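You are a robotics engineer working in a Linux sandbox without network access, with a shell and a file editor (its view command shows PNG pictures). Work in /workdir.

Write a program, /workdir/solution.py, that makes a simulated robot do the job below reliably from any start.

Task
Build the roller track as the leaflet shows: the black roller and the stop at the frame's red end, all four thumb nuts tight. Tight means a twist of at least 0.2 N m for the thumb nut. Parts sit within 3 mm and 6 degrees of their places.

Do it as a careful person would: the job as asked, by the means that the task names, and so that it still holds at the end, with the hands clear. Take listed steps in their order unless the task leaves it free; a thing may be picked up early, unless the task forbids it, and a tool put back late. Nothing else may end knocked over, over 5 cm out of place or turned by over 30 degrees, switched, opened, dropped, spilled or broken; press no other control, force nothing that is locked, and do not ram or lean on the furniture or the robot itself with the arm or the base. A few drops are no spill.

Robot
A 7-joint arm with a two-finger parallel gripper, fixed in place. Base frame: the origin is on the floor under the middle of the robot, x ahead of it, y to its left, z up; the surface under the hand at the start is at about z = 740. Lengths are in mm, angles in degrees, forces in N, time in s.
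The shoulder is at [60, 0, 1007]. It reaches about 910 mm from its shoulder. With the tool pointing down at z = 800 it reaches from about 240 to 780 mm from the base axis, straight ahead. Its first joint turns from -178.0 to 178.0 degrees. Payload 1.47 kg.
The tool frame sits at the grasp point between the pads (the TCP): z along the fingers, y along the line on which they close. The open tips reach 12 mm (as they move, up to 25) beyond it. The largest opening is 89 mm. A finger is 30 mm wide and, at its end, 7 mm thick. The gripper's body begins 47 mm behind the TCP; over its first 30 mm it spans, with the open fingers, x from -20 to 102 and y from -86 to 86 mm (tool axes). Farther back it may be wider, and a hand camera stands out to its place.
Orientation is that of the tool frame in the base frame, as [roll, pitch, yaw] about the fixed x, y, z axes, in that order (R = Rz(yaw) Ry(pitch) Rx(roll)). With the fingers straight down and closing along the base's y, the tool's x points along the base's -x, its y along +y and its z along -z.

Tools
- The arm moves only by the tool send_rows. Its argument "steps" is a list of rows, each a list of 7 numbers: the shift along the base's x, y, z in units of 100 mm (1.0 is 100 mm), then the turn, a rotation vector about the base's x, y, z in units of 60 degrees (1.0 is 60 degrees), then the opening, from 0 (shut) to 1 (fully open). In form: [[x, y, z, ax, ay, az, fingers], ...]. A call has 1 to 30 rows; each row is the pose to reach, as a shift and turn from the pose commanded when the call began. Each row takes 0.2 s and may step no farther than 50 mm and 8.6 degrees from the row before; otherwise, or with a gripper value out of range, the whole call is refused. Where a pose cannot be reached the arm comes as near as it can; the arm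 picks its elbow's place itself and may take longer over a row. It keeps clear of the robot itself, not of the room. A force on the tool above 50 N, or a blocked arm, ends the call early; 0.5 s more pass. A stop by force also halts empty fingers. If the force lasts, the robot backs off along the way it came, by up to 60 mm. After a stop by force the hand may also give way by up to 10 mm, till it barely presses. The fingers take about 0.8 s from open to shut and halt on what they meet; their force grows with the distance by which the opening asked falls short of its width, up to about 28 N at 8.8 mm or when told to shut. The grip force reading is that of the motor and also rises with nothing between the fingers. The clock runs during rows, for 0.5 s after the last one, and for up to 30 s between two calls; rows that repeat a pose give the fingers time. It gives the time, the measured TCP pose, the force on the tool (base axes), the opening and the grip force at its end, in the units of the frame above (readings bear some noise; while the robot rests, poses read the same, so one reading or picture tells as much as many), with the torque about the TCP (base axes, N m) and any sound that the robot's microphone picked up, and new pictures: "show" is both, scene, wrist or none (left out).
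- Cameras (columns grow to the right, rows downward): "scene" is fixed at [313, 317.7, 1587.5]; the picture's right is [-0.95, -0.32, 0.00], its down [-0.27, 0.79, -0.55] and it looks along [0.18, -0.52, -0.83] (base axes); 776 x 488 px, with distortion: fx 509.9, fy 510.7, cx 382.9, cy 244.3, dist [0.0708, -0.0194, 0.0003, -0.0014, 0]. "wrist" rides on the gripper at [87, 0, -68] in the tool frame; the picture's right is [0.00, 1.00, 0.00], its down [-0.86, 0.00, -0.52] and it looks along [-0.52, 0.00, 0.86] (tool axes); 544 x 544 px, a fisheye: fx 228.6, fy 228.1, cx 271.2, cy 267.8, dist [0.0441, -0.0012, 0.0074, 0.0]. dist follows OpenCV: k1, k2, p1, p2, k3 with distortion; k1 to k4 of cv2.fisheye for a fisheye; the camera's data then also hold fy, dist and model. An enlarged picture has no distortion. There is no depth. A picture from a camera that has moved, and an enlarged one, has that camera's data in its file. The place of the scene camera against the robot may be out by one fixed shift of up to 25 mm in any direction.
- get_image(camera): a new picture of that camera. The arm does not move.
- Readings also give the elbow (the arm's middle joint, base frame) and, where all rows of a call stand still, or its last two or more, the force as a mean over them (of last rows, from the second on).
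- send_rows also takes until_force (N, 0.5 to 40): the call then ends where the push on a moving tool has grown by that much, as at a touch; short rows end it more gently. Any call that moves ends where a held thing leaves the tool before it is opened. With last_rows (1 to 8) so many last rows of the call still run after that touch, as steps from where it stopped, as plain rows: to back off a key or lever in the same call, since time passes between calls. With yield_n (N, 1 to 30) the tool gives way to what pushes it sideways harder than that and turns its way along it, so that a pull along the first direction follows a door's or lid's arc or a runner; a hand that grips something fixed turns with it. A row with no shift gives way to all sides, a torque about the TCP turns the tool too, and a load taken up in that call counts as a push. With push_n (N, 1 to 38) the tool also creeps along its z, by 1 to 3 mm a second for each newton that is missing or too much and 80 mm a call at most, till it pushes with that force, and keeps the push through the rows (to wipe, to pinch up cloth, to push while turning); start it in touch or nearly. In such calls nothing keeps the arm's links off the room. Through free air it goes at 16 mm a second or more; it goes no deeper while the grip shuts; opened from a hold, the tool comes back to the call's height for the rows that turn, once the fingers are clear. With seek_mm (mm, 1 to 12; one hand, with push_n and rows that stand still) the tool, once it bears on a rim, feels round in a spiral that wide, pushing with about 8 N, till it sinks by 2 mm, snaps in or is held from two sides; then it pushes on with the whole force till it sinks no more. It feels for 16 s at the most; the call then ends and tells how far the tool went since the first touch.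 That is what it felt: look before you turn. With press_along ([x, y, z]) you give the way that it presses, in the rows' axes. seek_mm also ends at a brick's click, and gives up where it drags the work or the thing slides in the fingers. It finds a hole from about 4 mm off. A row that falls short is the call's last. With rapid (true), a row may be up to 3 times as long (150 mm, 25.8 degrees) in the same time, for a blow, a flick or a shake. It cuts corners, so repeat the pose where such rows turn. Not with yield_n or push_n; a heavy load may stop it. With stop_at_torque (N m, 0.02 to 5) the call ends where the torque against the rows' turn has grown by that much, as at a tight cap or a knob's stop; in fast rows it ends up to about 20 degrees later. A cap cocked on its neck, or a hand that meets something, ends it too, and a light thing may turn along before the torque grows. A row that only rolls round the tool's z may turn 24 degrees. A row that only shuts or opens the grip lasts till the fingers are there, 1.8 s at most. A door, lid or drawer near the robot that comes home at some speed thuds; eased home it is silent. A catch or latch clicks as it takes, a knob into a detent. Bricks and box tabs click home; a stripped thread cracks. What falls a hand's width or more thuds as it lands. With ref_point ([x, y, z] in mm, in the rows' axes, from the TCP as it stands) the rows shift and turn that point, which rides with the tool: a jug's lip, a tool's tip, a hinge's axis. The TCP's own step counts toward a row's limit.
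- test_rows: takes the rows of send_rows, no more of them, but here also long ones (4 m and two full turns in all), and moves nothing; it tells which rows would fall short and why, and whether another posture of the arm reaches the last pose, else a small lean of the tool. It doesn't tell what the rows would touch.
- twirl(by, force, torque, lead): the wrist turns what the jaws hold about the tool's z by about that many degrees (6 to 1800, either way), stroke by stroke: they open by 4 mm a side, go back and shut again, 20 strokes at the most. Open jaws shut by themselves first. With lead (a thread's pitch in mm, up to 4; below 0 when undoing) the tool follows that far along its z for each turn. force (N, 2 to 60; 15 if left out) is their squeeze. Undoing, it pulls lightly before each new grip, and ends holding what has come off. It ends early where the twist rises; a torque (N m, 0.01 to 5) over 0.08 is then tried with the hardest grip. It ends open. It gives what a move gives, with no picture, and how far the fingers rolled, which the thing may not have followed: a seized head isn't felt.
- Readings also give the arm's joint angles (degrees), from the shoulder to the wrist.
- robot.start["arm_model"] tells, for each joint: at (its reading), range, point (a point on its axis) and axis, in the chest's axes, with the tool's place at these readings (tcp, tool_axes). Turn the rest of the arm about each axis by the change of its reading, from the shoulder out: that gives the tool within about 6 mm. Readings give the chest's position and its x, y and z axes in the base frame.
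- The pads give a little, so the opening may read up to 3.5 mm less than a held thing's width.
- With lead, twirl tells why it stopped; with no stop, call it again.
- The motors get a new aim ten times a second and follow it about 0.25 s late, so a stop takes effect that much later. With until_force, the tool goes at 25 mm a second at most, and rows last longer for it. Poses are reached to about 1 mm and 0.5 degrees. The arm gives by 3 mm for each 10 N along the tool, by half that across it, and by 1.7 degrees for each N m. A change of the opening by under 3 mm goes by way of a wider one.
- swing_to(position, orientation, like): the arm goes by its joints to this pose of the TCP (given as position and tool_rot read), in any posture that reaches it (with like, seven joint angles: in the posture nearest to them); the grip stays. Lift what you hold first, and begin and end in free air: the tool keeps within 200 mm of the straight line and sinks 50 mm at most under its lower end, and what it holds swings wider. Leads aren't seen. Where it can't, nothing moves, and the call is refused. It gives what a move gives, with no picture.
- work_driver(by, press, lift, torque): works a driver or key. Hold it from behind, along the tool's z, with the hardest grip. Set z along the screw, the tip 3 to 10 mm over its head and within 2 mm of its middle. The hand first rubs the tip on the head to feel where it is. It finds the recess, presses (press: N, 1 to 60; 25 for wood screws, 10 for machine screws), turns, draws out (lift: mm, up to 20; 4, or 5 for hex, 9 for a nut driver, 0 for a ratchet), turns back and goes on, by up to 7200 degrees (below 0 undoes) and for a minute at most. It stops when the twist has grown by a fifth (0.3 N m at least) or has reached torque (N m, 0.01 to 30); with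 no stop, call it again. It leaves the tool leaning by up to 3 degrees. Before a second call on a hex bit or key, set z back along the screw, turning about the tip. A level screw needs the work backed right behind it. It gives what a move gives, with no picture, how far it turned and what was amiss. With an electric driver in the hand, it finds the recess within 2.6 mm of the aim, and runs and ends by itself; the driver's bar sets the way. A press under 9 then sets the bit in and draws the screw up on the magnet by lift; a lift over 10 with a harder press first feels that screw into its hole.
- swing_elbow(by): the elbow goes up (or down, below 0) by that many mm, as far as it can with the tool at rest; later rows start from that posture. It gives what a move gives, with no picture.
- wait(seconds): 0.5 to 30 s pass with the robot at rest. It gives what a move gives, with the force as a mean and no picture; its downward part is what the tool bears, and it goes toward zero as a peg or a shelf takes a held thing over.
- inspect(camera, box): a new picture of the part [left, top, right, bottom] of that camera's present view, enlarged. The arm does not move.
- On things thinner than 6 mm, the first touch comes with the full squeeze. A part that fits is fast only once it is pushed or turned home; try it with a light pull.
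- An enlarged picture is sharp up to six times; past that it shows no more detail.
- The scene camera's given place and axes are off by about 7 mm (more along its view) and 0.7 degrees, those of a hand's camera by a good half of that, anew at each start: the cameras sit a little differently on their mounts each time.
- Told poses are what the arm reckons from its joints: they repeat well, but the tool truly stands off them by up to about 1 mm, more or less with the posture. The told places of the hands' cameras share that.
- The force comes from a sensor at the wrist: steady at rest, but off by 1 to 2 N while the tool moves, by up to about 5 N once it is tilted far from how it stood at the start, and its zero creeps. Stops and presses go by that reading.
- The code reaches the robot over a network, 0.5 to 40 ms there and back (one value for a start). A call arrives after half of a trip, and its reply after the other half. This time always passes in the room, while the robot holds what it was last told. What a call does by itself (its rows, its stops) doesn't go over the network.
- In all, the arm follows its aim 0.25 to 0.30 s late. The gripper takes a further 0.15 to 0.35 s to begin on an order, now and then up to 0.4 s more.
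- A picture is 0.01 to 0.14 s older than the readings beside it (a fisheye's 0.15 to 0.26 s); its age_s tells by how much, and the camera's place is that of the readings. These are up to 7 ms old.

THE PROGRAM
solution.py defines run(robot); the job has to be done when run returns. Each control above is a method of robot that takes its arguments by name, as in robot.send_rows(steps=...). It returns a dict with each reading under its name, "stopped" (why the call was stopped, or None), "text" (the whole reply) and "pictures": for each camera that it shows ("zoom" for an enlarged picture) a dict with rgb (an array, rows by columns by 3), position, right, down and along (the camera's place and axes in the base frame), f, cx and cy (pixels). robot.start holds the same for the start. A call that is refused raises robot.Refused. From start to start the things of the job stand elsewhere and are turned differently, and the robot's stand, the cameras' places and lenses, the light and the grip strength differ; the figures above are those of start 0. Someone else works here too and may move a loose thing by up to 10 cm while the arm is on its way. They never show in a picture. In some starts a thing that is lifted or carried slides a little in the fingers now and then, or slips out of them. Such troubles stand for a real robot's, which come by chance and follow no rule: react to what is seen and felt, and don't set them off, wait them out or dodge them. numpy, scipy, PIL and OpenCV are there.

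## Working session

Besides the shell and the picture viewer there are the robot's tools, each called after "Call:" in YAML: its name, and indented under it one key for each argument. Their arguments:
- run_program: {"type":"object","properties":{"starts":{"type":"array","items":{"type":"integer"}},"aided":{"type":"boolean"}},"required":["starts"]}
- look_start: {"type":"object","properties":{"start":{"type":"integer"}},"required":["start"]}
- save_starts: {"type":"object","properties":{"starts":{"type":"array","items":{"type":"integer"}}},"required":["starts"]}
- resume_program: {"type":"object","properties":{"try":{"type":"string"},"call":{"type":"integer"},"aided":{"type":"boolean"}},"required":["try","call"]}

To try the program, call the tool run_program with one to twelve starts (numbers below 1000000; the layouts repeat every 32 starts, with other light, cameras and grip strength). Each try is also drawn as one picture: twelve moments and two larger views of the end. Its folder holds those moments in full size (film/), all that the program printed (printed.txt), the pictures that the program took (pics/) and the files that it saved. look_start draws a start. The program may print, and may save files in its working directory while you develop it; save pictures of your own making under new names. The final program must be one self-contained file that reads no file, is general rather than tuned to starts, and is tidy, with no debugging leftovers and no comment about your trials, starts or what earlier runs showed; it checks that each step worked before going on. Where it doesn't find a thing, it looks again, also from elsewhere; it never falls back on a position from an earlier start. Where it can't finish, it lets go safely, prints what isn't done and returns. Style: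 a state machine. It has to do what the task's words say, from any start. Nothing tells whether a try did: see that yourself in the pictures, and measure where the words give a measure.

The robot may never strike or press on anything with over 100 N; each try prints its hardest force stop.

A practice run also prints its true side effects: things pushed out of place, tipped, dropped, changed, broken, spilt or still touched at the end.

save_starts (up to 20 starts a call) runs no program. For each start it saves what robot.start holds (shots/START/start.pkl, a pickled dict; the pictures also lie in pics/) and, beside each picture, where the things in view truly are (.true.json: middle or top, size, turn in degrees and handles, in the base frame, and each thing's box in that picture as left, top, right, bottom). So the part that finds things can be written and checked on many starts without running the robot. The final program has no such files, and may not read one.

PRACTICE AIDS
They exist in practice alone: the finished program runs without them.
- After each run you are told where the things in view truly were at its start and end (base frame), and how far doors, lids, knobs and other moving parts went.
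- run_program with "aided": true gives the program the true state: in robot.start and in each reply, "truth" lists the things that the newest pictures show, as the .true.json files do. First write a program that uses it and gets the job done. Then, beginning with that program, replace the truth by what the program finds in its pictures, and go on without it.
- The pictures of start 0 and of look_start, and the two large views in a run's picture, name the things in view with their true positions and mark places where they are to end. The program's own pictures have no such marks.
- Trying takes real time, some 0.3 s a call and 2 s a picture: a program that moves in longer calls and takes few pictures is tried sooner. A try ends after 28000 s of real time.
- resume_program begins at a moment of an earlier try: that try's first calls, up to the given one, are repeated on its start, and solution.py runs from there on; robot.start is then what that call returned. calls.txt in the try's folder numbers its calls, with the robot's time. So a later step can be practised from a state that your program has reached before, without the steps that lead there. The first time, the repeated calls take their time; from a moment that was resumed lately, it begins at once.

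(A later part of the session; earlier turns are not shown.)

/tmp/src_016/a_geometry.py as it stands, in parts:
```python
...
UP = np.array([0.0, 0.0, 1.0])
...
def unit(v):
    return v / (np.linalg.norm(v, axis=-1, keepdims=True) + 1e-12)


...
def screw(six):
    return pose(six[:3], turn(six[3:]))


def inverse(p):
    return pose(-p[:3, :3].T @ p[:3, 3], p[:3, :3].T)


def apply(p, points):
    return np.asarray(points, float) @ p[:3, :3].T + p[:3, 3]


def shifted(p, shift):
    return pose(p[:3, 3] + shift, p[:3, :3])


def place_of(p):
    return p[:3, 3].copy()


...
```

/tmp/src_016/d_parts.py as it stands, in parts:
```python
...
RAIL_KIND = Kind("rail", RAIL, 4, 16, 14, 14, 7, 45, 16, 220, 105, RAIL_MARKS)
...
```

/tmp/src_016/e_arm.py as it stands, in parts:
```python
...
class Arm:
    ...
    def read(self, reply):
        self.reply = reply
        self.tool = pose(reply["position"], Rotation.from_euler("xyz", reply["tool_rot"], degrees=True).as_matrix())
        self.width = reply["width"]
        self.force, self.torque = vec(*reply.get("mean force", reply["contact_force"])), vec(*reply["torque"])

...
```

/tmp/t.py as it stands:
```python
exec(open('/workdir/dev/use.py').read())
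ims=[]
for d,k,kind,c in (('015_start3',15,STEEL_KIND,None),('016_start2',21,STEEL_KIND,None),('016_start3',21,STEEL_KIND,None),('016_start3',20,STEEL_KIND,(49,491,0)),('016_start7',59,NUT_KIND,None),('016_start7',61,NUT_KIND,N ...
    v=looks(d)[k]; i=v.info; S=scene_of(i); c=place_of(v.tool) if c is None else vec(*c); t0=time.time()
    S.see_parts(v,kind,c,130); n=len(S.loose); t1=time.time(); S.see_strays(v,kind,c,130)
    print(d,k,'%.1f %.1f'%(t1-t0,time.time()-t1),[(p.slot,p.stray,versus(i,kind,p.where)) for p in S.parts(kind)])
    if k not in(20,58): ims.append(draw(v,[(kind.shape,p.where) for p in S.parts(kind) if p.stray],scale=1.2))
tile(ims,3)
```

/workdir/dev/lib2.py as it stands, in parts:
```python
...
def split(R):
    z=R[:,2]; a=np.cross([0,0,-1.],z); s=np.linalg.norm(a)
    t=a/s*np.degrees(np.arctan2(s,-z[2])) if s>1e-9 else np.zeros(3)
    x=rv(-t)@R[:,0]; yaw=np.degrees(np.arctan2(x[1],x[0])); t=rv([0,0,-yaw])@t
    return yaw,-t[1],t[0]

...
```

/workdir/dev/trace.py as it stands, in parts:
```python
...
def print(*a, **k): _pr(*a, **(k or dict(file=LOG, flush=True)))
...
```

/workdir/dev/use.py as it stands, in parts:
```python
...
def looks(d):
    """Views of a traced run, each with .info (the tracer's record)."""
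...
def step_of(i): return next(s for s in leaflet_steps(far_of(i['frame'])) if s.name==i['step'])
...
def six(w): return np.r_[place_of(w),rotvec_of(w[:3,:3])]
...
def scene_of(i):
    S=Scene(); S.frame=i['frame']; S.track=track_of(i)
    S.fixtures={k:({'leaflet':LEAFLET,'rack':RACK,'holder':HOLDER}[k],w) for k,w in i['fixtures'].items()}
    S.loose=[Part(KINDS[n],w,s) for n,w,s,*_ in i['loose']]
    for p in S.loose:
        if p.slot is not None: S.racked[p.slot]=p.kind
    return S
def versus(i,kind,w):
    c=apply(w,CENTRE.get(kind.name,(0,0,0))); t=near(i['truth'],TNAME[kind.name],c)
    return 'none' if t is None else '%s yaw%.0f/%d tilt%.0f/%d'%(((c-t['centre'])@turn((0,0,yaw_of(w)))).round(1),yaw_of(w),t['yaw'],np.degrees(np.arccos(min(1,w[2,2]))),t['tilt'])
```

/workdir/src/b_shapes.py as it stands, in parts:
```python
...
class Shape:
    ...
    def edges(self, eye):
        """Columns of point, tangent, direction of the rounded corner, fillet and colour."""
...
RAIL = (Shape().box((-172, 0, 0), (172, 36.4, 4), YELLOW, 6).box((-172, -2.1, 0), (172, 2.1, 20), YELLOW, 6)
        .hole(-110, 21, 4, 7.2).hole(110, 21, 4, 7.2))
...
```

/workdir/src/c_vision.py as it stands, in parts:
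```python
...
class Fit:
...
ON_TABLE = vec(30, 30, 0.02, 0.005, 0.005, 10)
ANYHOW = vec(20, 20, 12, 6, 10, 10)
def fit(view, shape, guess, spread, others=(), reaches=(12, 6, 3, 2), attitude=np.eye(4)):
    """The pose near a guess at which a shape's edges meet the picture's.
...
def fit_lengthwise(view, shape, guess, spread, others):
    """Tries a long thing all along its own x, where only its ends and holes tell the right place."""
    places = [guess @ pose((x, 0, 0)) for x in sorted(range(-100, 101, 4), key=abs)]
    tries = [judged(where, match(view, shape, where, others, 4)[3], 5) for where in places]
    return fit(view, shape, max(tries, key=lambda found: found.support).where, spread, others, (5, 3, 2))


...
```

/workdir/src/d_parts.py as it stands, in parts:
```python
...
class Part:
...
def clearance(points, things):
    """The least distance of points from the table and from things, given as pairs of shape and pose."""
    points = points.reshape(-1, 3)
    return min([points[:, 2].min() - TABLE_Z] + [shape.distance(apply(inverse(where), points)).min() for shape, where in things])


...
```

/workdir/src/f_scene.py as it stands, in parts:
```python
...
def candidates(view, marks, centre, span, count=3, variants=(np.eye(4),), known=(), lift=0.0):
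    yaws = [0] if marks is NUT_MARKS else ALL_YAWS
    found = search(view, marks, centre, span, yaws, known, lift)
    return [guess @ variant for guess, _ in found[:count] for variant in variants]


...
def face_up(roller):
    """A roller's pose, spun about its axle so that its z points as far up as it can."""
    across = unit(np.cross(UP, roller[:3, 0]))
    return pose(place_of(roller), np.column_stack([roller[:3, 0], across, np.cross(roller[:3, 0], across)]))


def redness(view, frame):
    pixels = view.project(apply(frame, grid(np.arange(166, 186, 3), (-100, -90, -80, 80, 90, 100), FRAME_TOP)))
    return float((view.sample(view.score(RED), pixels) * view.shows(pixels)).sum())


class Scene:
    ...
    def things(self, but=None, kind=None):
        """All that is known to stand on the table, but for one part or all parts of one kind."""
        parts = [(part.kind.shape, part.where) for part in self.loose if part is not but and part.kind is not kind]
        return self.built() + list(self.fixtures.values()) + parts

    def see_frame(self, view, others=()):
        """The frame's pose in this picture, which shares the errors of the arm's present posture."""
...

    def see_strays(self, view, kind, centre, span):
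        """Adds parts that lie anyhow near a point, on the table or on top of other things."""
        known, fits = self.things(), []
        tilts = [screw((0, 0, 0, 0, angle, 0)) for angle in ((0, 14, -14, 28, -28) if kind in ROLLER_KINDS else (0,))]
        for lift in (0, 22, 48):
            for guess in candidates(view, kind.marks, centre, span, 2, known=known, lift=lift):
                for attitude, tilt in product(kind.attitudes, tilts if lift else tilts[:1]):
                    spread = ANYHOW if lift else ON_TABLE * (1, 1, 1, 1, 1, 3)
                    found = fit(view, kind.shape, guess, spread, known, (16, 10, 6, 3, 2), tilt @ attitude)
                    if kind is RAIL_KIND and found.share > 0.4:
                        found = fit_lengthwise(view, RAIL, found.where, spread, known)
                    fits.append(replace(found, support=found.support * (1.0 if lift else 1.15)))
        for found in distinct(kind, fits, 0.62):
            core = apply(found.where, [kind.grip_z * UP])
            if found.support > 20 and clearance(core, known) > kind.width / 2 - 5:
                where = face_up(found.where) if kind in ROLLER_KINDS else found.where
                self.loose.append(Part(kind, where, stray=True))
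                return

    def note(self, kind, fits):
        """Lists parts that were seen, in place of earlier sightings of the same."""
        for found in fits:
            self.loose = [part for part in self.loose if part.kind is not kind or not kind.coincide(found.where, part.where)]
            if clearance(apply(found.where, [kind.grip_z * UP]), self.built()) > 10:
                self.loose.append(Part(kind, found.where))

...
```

View /workdir/v/a.png

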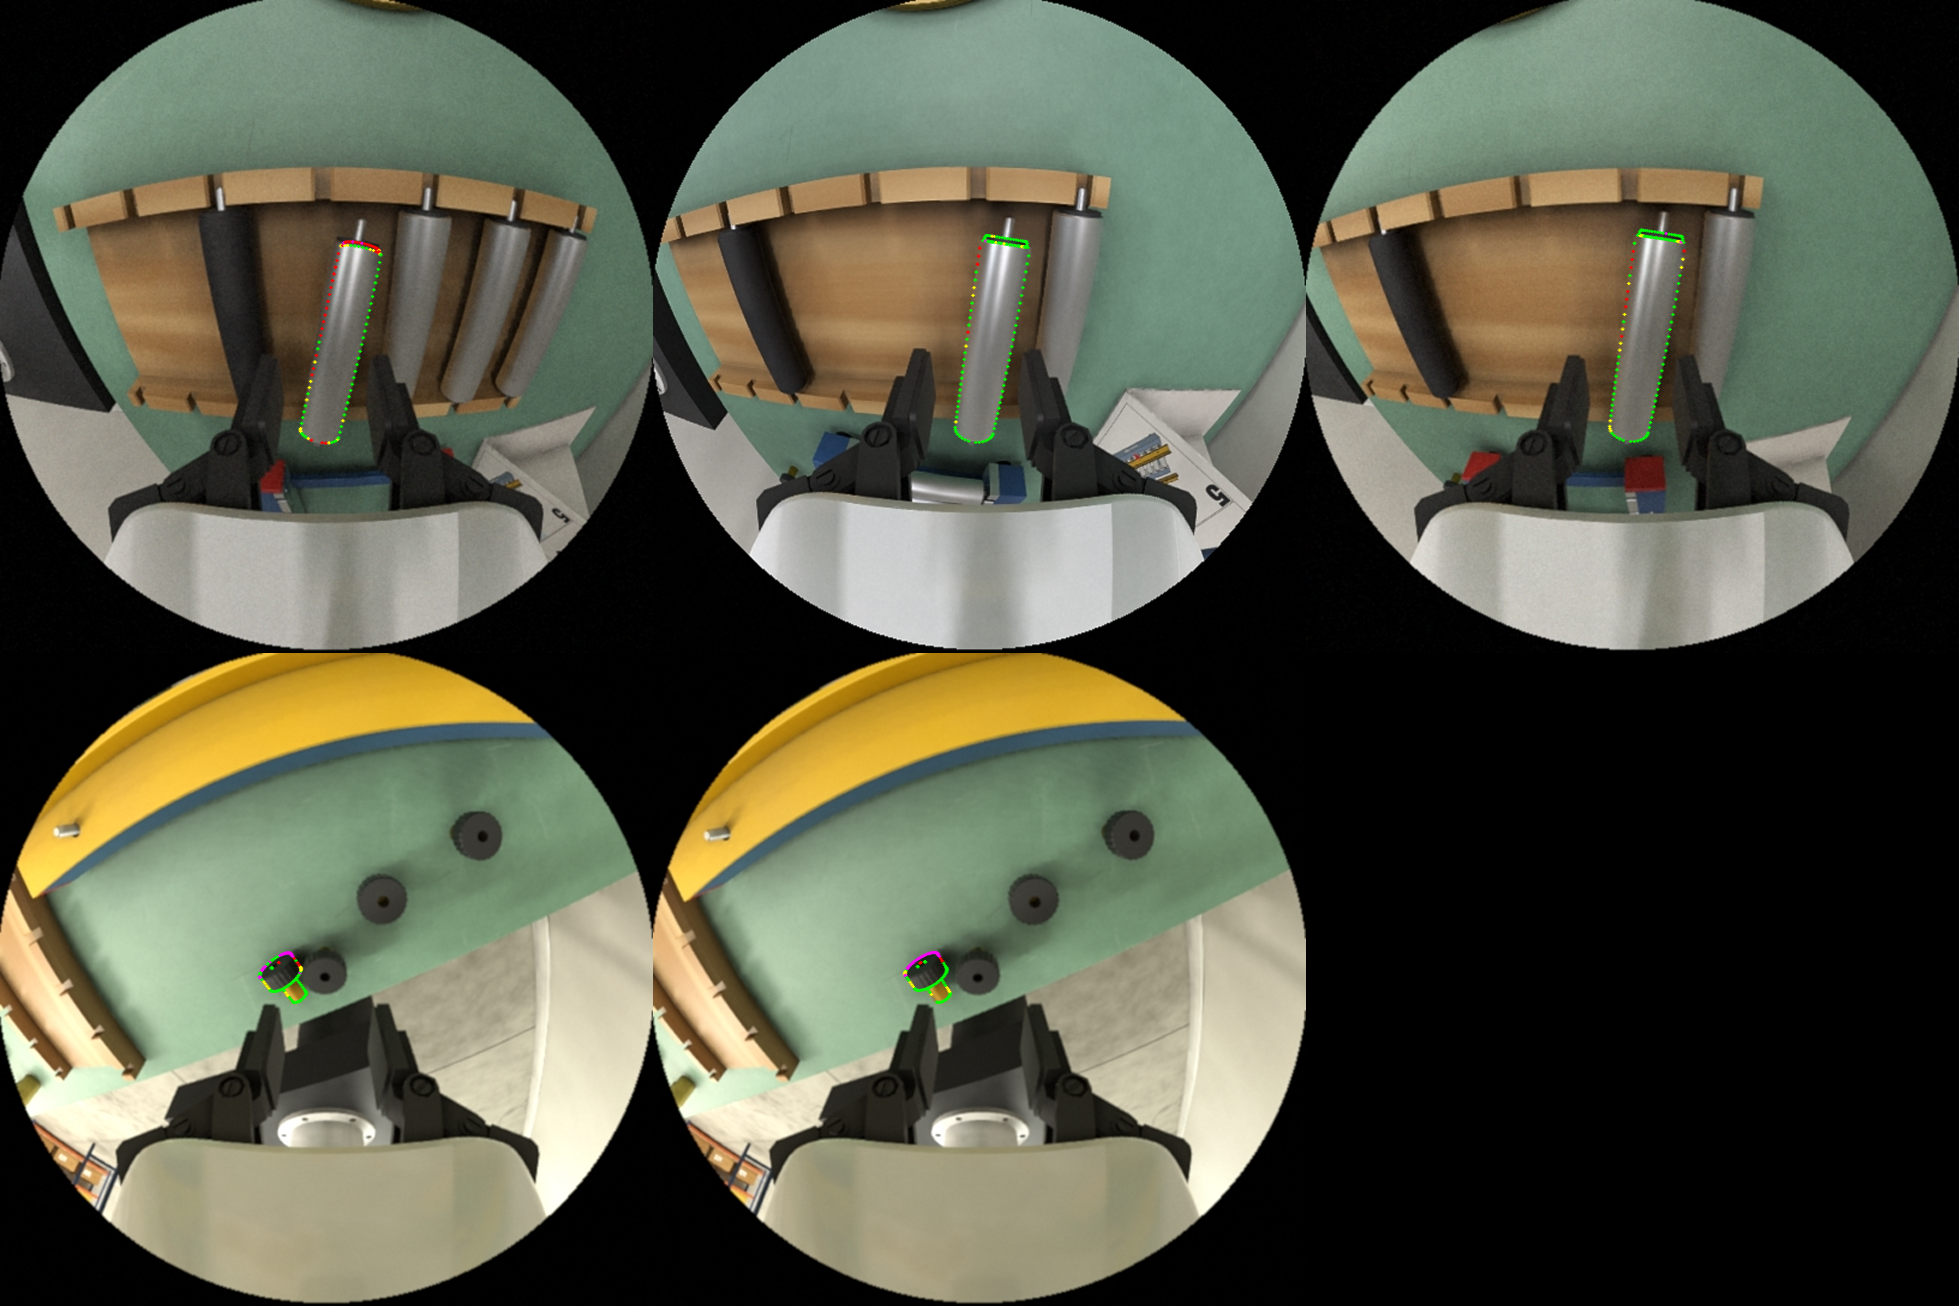

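```bash
cd /workdir; cat > dev/ed.py <<'E'
def load(f):
    global s,cur
    cur='/workdir/src/'+f; s=open(cur).read()
def save(): open(cur,'w').write(s)
def rep(a,b):
    global s
    assert s.count(a)==1,(s.count(a),a)
    s=s.replace(a,b); save()
def between(a,b,new):
    global s
    i=s.index(a); j=s.index(b,i) if b else len(s)
    s=s[:i]+new+s[j:]; save()
E
python3 - <<'E'
exec(open('/workdir/dev/ed.py').read())
load('f_scene.py')
between("    def see_strays(","    def note(",'''    def see_strays(self, view, kind, centre, span):
        """Adds a part that lies anyhow near a point, on the table or on top of other things."""
        known, fits = self.things(), []
        for lift in (0, 22, 48):
            for guess in candidates(view, kind.marks, centre, span, 2, known=known, lift=lift):
                fits += [fit_stray(view, kind, guess, attitude, known, lift > 0) for attitude in kind.attitudes]
        found = max(fits, key=lambda attempt: attempt.support, default=None)
        if found and found.share > 0.6 and found.support > 15:
            self.loose.append(Part(kind, face_up(found.where) if kind in ROLLER_KINDS else found.where, stray=True))

''')
rep("def redness(",'''def fit_stray(view, kind, guess, attitude, known, raised):
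    """Fits a part that lies flat on the table, or at any slant on something else. It can't lie inside of things."""
    def attempt(start, reaches):
        found = fit(view, kind.shape, start, spread, known, reaches, attitude)
        if kind is RAIL_KIND and found.share > 0.4:
            found = fit_lengthwise(view, RAIL, found.where, spread, known)
        inside = clearance(apply(found.where, kind.shape.edges(300 * UP)[0]), known) < -5
        return Fit(found.where) if inside else found

    spread = ANYHOW if raised else ON_TABLE * (1, 1, 1, 1, 1, 3)
    best = attempt(guess, (16, 10, 6, 3, 2))
    if not raised:
        return replace(best, support=1.15 * best.support)
    if kind is not RAIL_KIND:
        ray = unit(place_of(guess) - place_of(view.camera))
        for depth, slant in product((0, -10, 10), (12, -12, 24, -24) if kind in ROLLER_KINDS else (0,)):
            start = shifted(guess, depth * ray) @ attitude @ screw((0, 0, 0, 0, slant, 0)) @ inverse(attitude)
            best = max(best, attempt(start, (14, 10, 6, 4, 3, 2)), key=lambda found: found.support)
    return best


def redness(''')
E
python3 /tmp/t.py | sed -E 's/ +/ /g; s/\(None, False[^)]*\), //g; s/\([0-9], False[^)]*\), //g'
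```

```text
015_start3 15 0.4 6.1 [(None, True, '[-0.8 -0.5 -2.1] yaw168/79 tilt13/12')]
016_start2 21 0.3 6.2 [(None, True, '[-0.4 -0.3 -1.4] yaw85/-9 tilt13/26')]
016_start3 21 0.4 5.6 [(None, True, '[-0.7 -0.9 -1.5] yaw169/75 tilt13/23')]
016_start3 20 0.2 3.6 [(None, True, '[-2.3 2.5 21.7] yaw171/75 tilt4/23')]
016_start7 59 0.2 10.5 [(None, True, '[0.1 0. 0.2] yaw-177/92 tilt90/90')]
016_start7 61 0.2 10.7 [(None, True, '[-0.5 0.2 0.2] yaw178/88 tilt90/90')]
016_start7 58 0.2 14.3 [(None, False, '[-0.3 0.1 -0. ] yaw0/-31 tilt0/0')]
```

```bash
cd /workdir; python3 - <<'E'
import pickle,numpy as np
s=pickle.load(open('shots/0/start.pkl','rb')); m=s['arm_model']
print(type(m), list(m) if isinstance(m,dict) else len(m))
import pprint; pprint.pprint(m,width=200,compact=True)
E
cat runs/016_start*/log.txt | grep -v STOP | grep -oE 'q \[[^]]*\]' | tr -d 'q[]' | python3 -c "
import sys,numpy as np
a=np.array([l.split() for l in sys.stdin],float); print(a.min(0),a.max(0),np.percentile(a,2,axis=0),np.percentile(a,98,axis=0))"
```

```text
<class 'dict'> ['at', 'range', 'point', 'axis', 'slides', 'tcp', 'tool_axes']
{'at': [-31.34, -1.12, -1.14, 104.0, -0.01, 77.16, 147.55],
 'axis': [[0.0, 0.0, 1.0], [0.5201, 0.8541, 0.0], [-0.0167, 0.0102, 0.9998], [0.5369, 0.8436, 0.0004], [0.8225, -0.5233, -0.2228], [0.5369, 0.8437, 0.0003], [-0.0003, 0.0005, -1.0]],
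 'point': [[60.0, 0.0, 0.0], [60.0, 0.0, 0.0], [55.1, 3.0, 292.9], [99.4, -25.2, 294.0], [395.6, -213.7, 293.2], [395.6, -213.7, 293.2], [459.7, -254.5, 196.2]],
 'range': [[-175.0, 175.0], [-116.0, 118.0], [-175.0, 175.0], [-3.0, 181.0], [-175.0, 175.0], [-95.0, 178.0], [-175.0, 175.0]],
 'slides': [False, False, False, False, False, False, False],
 'tcp': [459.7, -254.4, 46.4],
 'tool_axes': [[-1.0, 0.0003, 0.0003], [0.0003, 1.0, 0.0005], [-0.0003, 0.0005, -1.0]]}
[ -61. -116. -152.   36.  -79.   13. -149.] [154.  75.  38. 181.  87. 102. 147.] [ -16.   -111.    -96.     53.    -71.     30.   -102.62] [ 87.  66.  24. 178.  51.  95.  57.]
```

```bash
cd /workdir; cat > /tmp/t.py <<'E'
exec(open('/workdir/dev/use.py').read())
import collections
R=collections.defaultdict(list)
for d in sorted(glob.glob('runs/016_start*')):
    d=d.split('/')[-1]; V=looks(d)[:66]
    for k,v in enumerate(V):
        i=v.info
        if i['state']!='check': continue
        st=step_of(i); S=scene_of(i); kind=st.kind
        F=S.see_frame(v,[(kind.shape,S.frame@st.seat)])
        pitch=np.degrees(kind.entry/kind.span)
        fs=[fit(v,kind.shape,F@st.seat@screw((0,0,z,0,a,0)),(2,0.7,0.1,0.1,0.1,0.4),[(S.track,F)],(5,3,2)) for z,a in ((0,0),(kind.entry/2,pitch),(kind.entry/2,-pitch),(kind.entry,0))]
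        R[kind.name].append((d[9:],k,'%.2f'%fs[0].share,six(inverse(F@st.seat)@fs[0].where)[[0,1,5]].round(1),['%.2f'%f.share for f in fs[1:]],versus(i,kind,fs[0].where)))
for n,r in R.items():
    print(n,sorted(x[2] for x in r))
    for x in r:
        if n in('rail','stop') or float(x[2])<0.74 or max(map(float,x[4]))>float(x[2])-0.05: print('   ',*x)
E
python3 /tmp/t.py | sed -E "s/ +/ /g; s/'//g"
```

```text
steel roller [0.56, 0.61, 0.64, 0.65, 0.66, 0.66, 0.68, 0.68, 0.69, 0.73, 0.73, 0.74, 0.75, 0.76, 0.76, 0.76, 0.77, 0.79, 0.80, 0.81, 0.82, 0.83, 0.83, 0.83, 0.84, 0.85, 0.85, 0.85, 0.86, 0.87, 0.87, 0.88, 0.88, 0.90, 0.91, 0.94]
 0 9 0.66 [ 0.5 0.5 -0.1] [0.52, 0.36, 0.45] [-1. -1.1 0.1] yaw-3/-93 tilt0/15
 2 9 0.64 [ 0.6 0.5 -0.1] [0.53, 0.39, 0.53] [ 0.5 0. -0.2] yaw-10/-100 tilt0/15
 23 9 0.61 [ 0.7 -0. -0. ] [0.54, 0.35, 0.49] [ 0.2 0.7 -0.8] yaw43/-47 tilt0/15
 3 15 0.65 [-0.9 -0.4 0. ] [0.39, 0.59, 0.49] [ 0.7 1. -0.2] yaw-89/1 tilt0/15
 3 18 0.68 [-0.8 0.3 -0.2] [0.36, 0.55, 0.45] [-0.6 0.5 0.1] yaw-89/1 tilt0/15
 3 24 0.56 [2.3 2.6 0.8] [0.44, 0.53, 0.46] [ 5.6 2.9 -12.3] yaw-88/9 tilt0/43
 3 27 0.68 [-0.9 -0.3 -0.1] [0.39, 0.55, 0.51] [ 0.1 -0.1 -0.3] yaw-89/1 tilt0/15
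 7 15 0.73 [-0.2 0.3 0. ] [0.51, 0.48, 0.51] [-0. 1. 0.] yaw168/-102 tilt0/15
 7 18 0.66 [-0.2 0.2 -0. ] [0.50, 0.46, 0.49] [-0. -0.4 0.2] yaw168/-102 tilt0/15
 7 21 0.69 [-0.4 -0.1 -0.2] [0.45, 0.47, 0.51] [-0.1 0.3 -0.3] yaw168/-102 tilt0/15
 7 24 0.73 [-0.7 0.1 -0.2] [0.41, 0.53, 0.54] [-0.3 0.7 -0.3] yaw168/-102 tilt0/15
black roller [0.77, 0.80, 0.81, 0.81, 0.83, 0.85]
stop [0.94, 0.96, 0.97, 0.98, 0.98, 1.00]
 0 30 1.00 [ 0.6 -0.3 0. ] [0.93, 0.91, 0.65] [-1.8 -0.4 0.1] yaw-3/-93 tilt0/0
 11 31 0.98 [ 1.1 -0.4 0. ] [0.98, 0.92, 0.64] [-0.2 0.5 -0.2] yaw89/-1 tilt0/0
 2 35 0.96 [ 1.3 -0.1 0. ] [0.90, 0.85, 0.58] [-0.1 0.4 -0. ] yaw-10/-100 tilt0/0
 23 32 0.98 [ 0.4 -0.1 0.2] [0.94, 0.96, 0.75] [0.7 0.8 0. ] yaw43/-47 tilt0/0
 3 33 0.94 [-0.1 0.4 -0.1] [0.93, 0.94, 0.84] [-0.3 0.4 0. ] yaw-89/1 tilt0/0
 7 32 0.97 [-1.1 0.4 -0.3] [0.96, 0.94, 0.89] [-0.7 0.5 -0. ] yaw168/-102 tilt0/0
rail [0.68, 0.68, 0.84, 0.94, 1.00]
 0 34 0.68 [ 0. 0.6 -0.4] [0.42, 0.33, 0.34] [ 0. -0.4 0.3] yaw-93/-93 tilt0/0
 11 37 0.84 [-0.5 0.6 -0.1] [0.71, 0.38, 0.38] [-0. -0.3 -0.3] yaw-1/-1 tilt0/0
 23 37 1.00 [-0.5 -1.2 -0. ] [0.86, 0.60, 0.60] [-0.6 -0.7 -0.1] yaw-47/-47 tilt0/0
 7 37 0.68 [ 0.2 0.2 -0.1] [0.56, 0.41, 0.38] [ 0.1 -0.3 0.1] yaw-102/-102 tilt0/0
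 7 56 0.94 [-0. 1.3 -0.1] [0.74, 0.63, 0.37] [ 0.5 -0.4 -1.5] yaw78/78 tilt0/0
```

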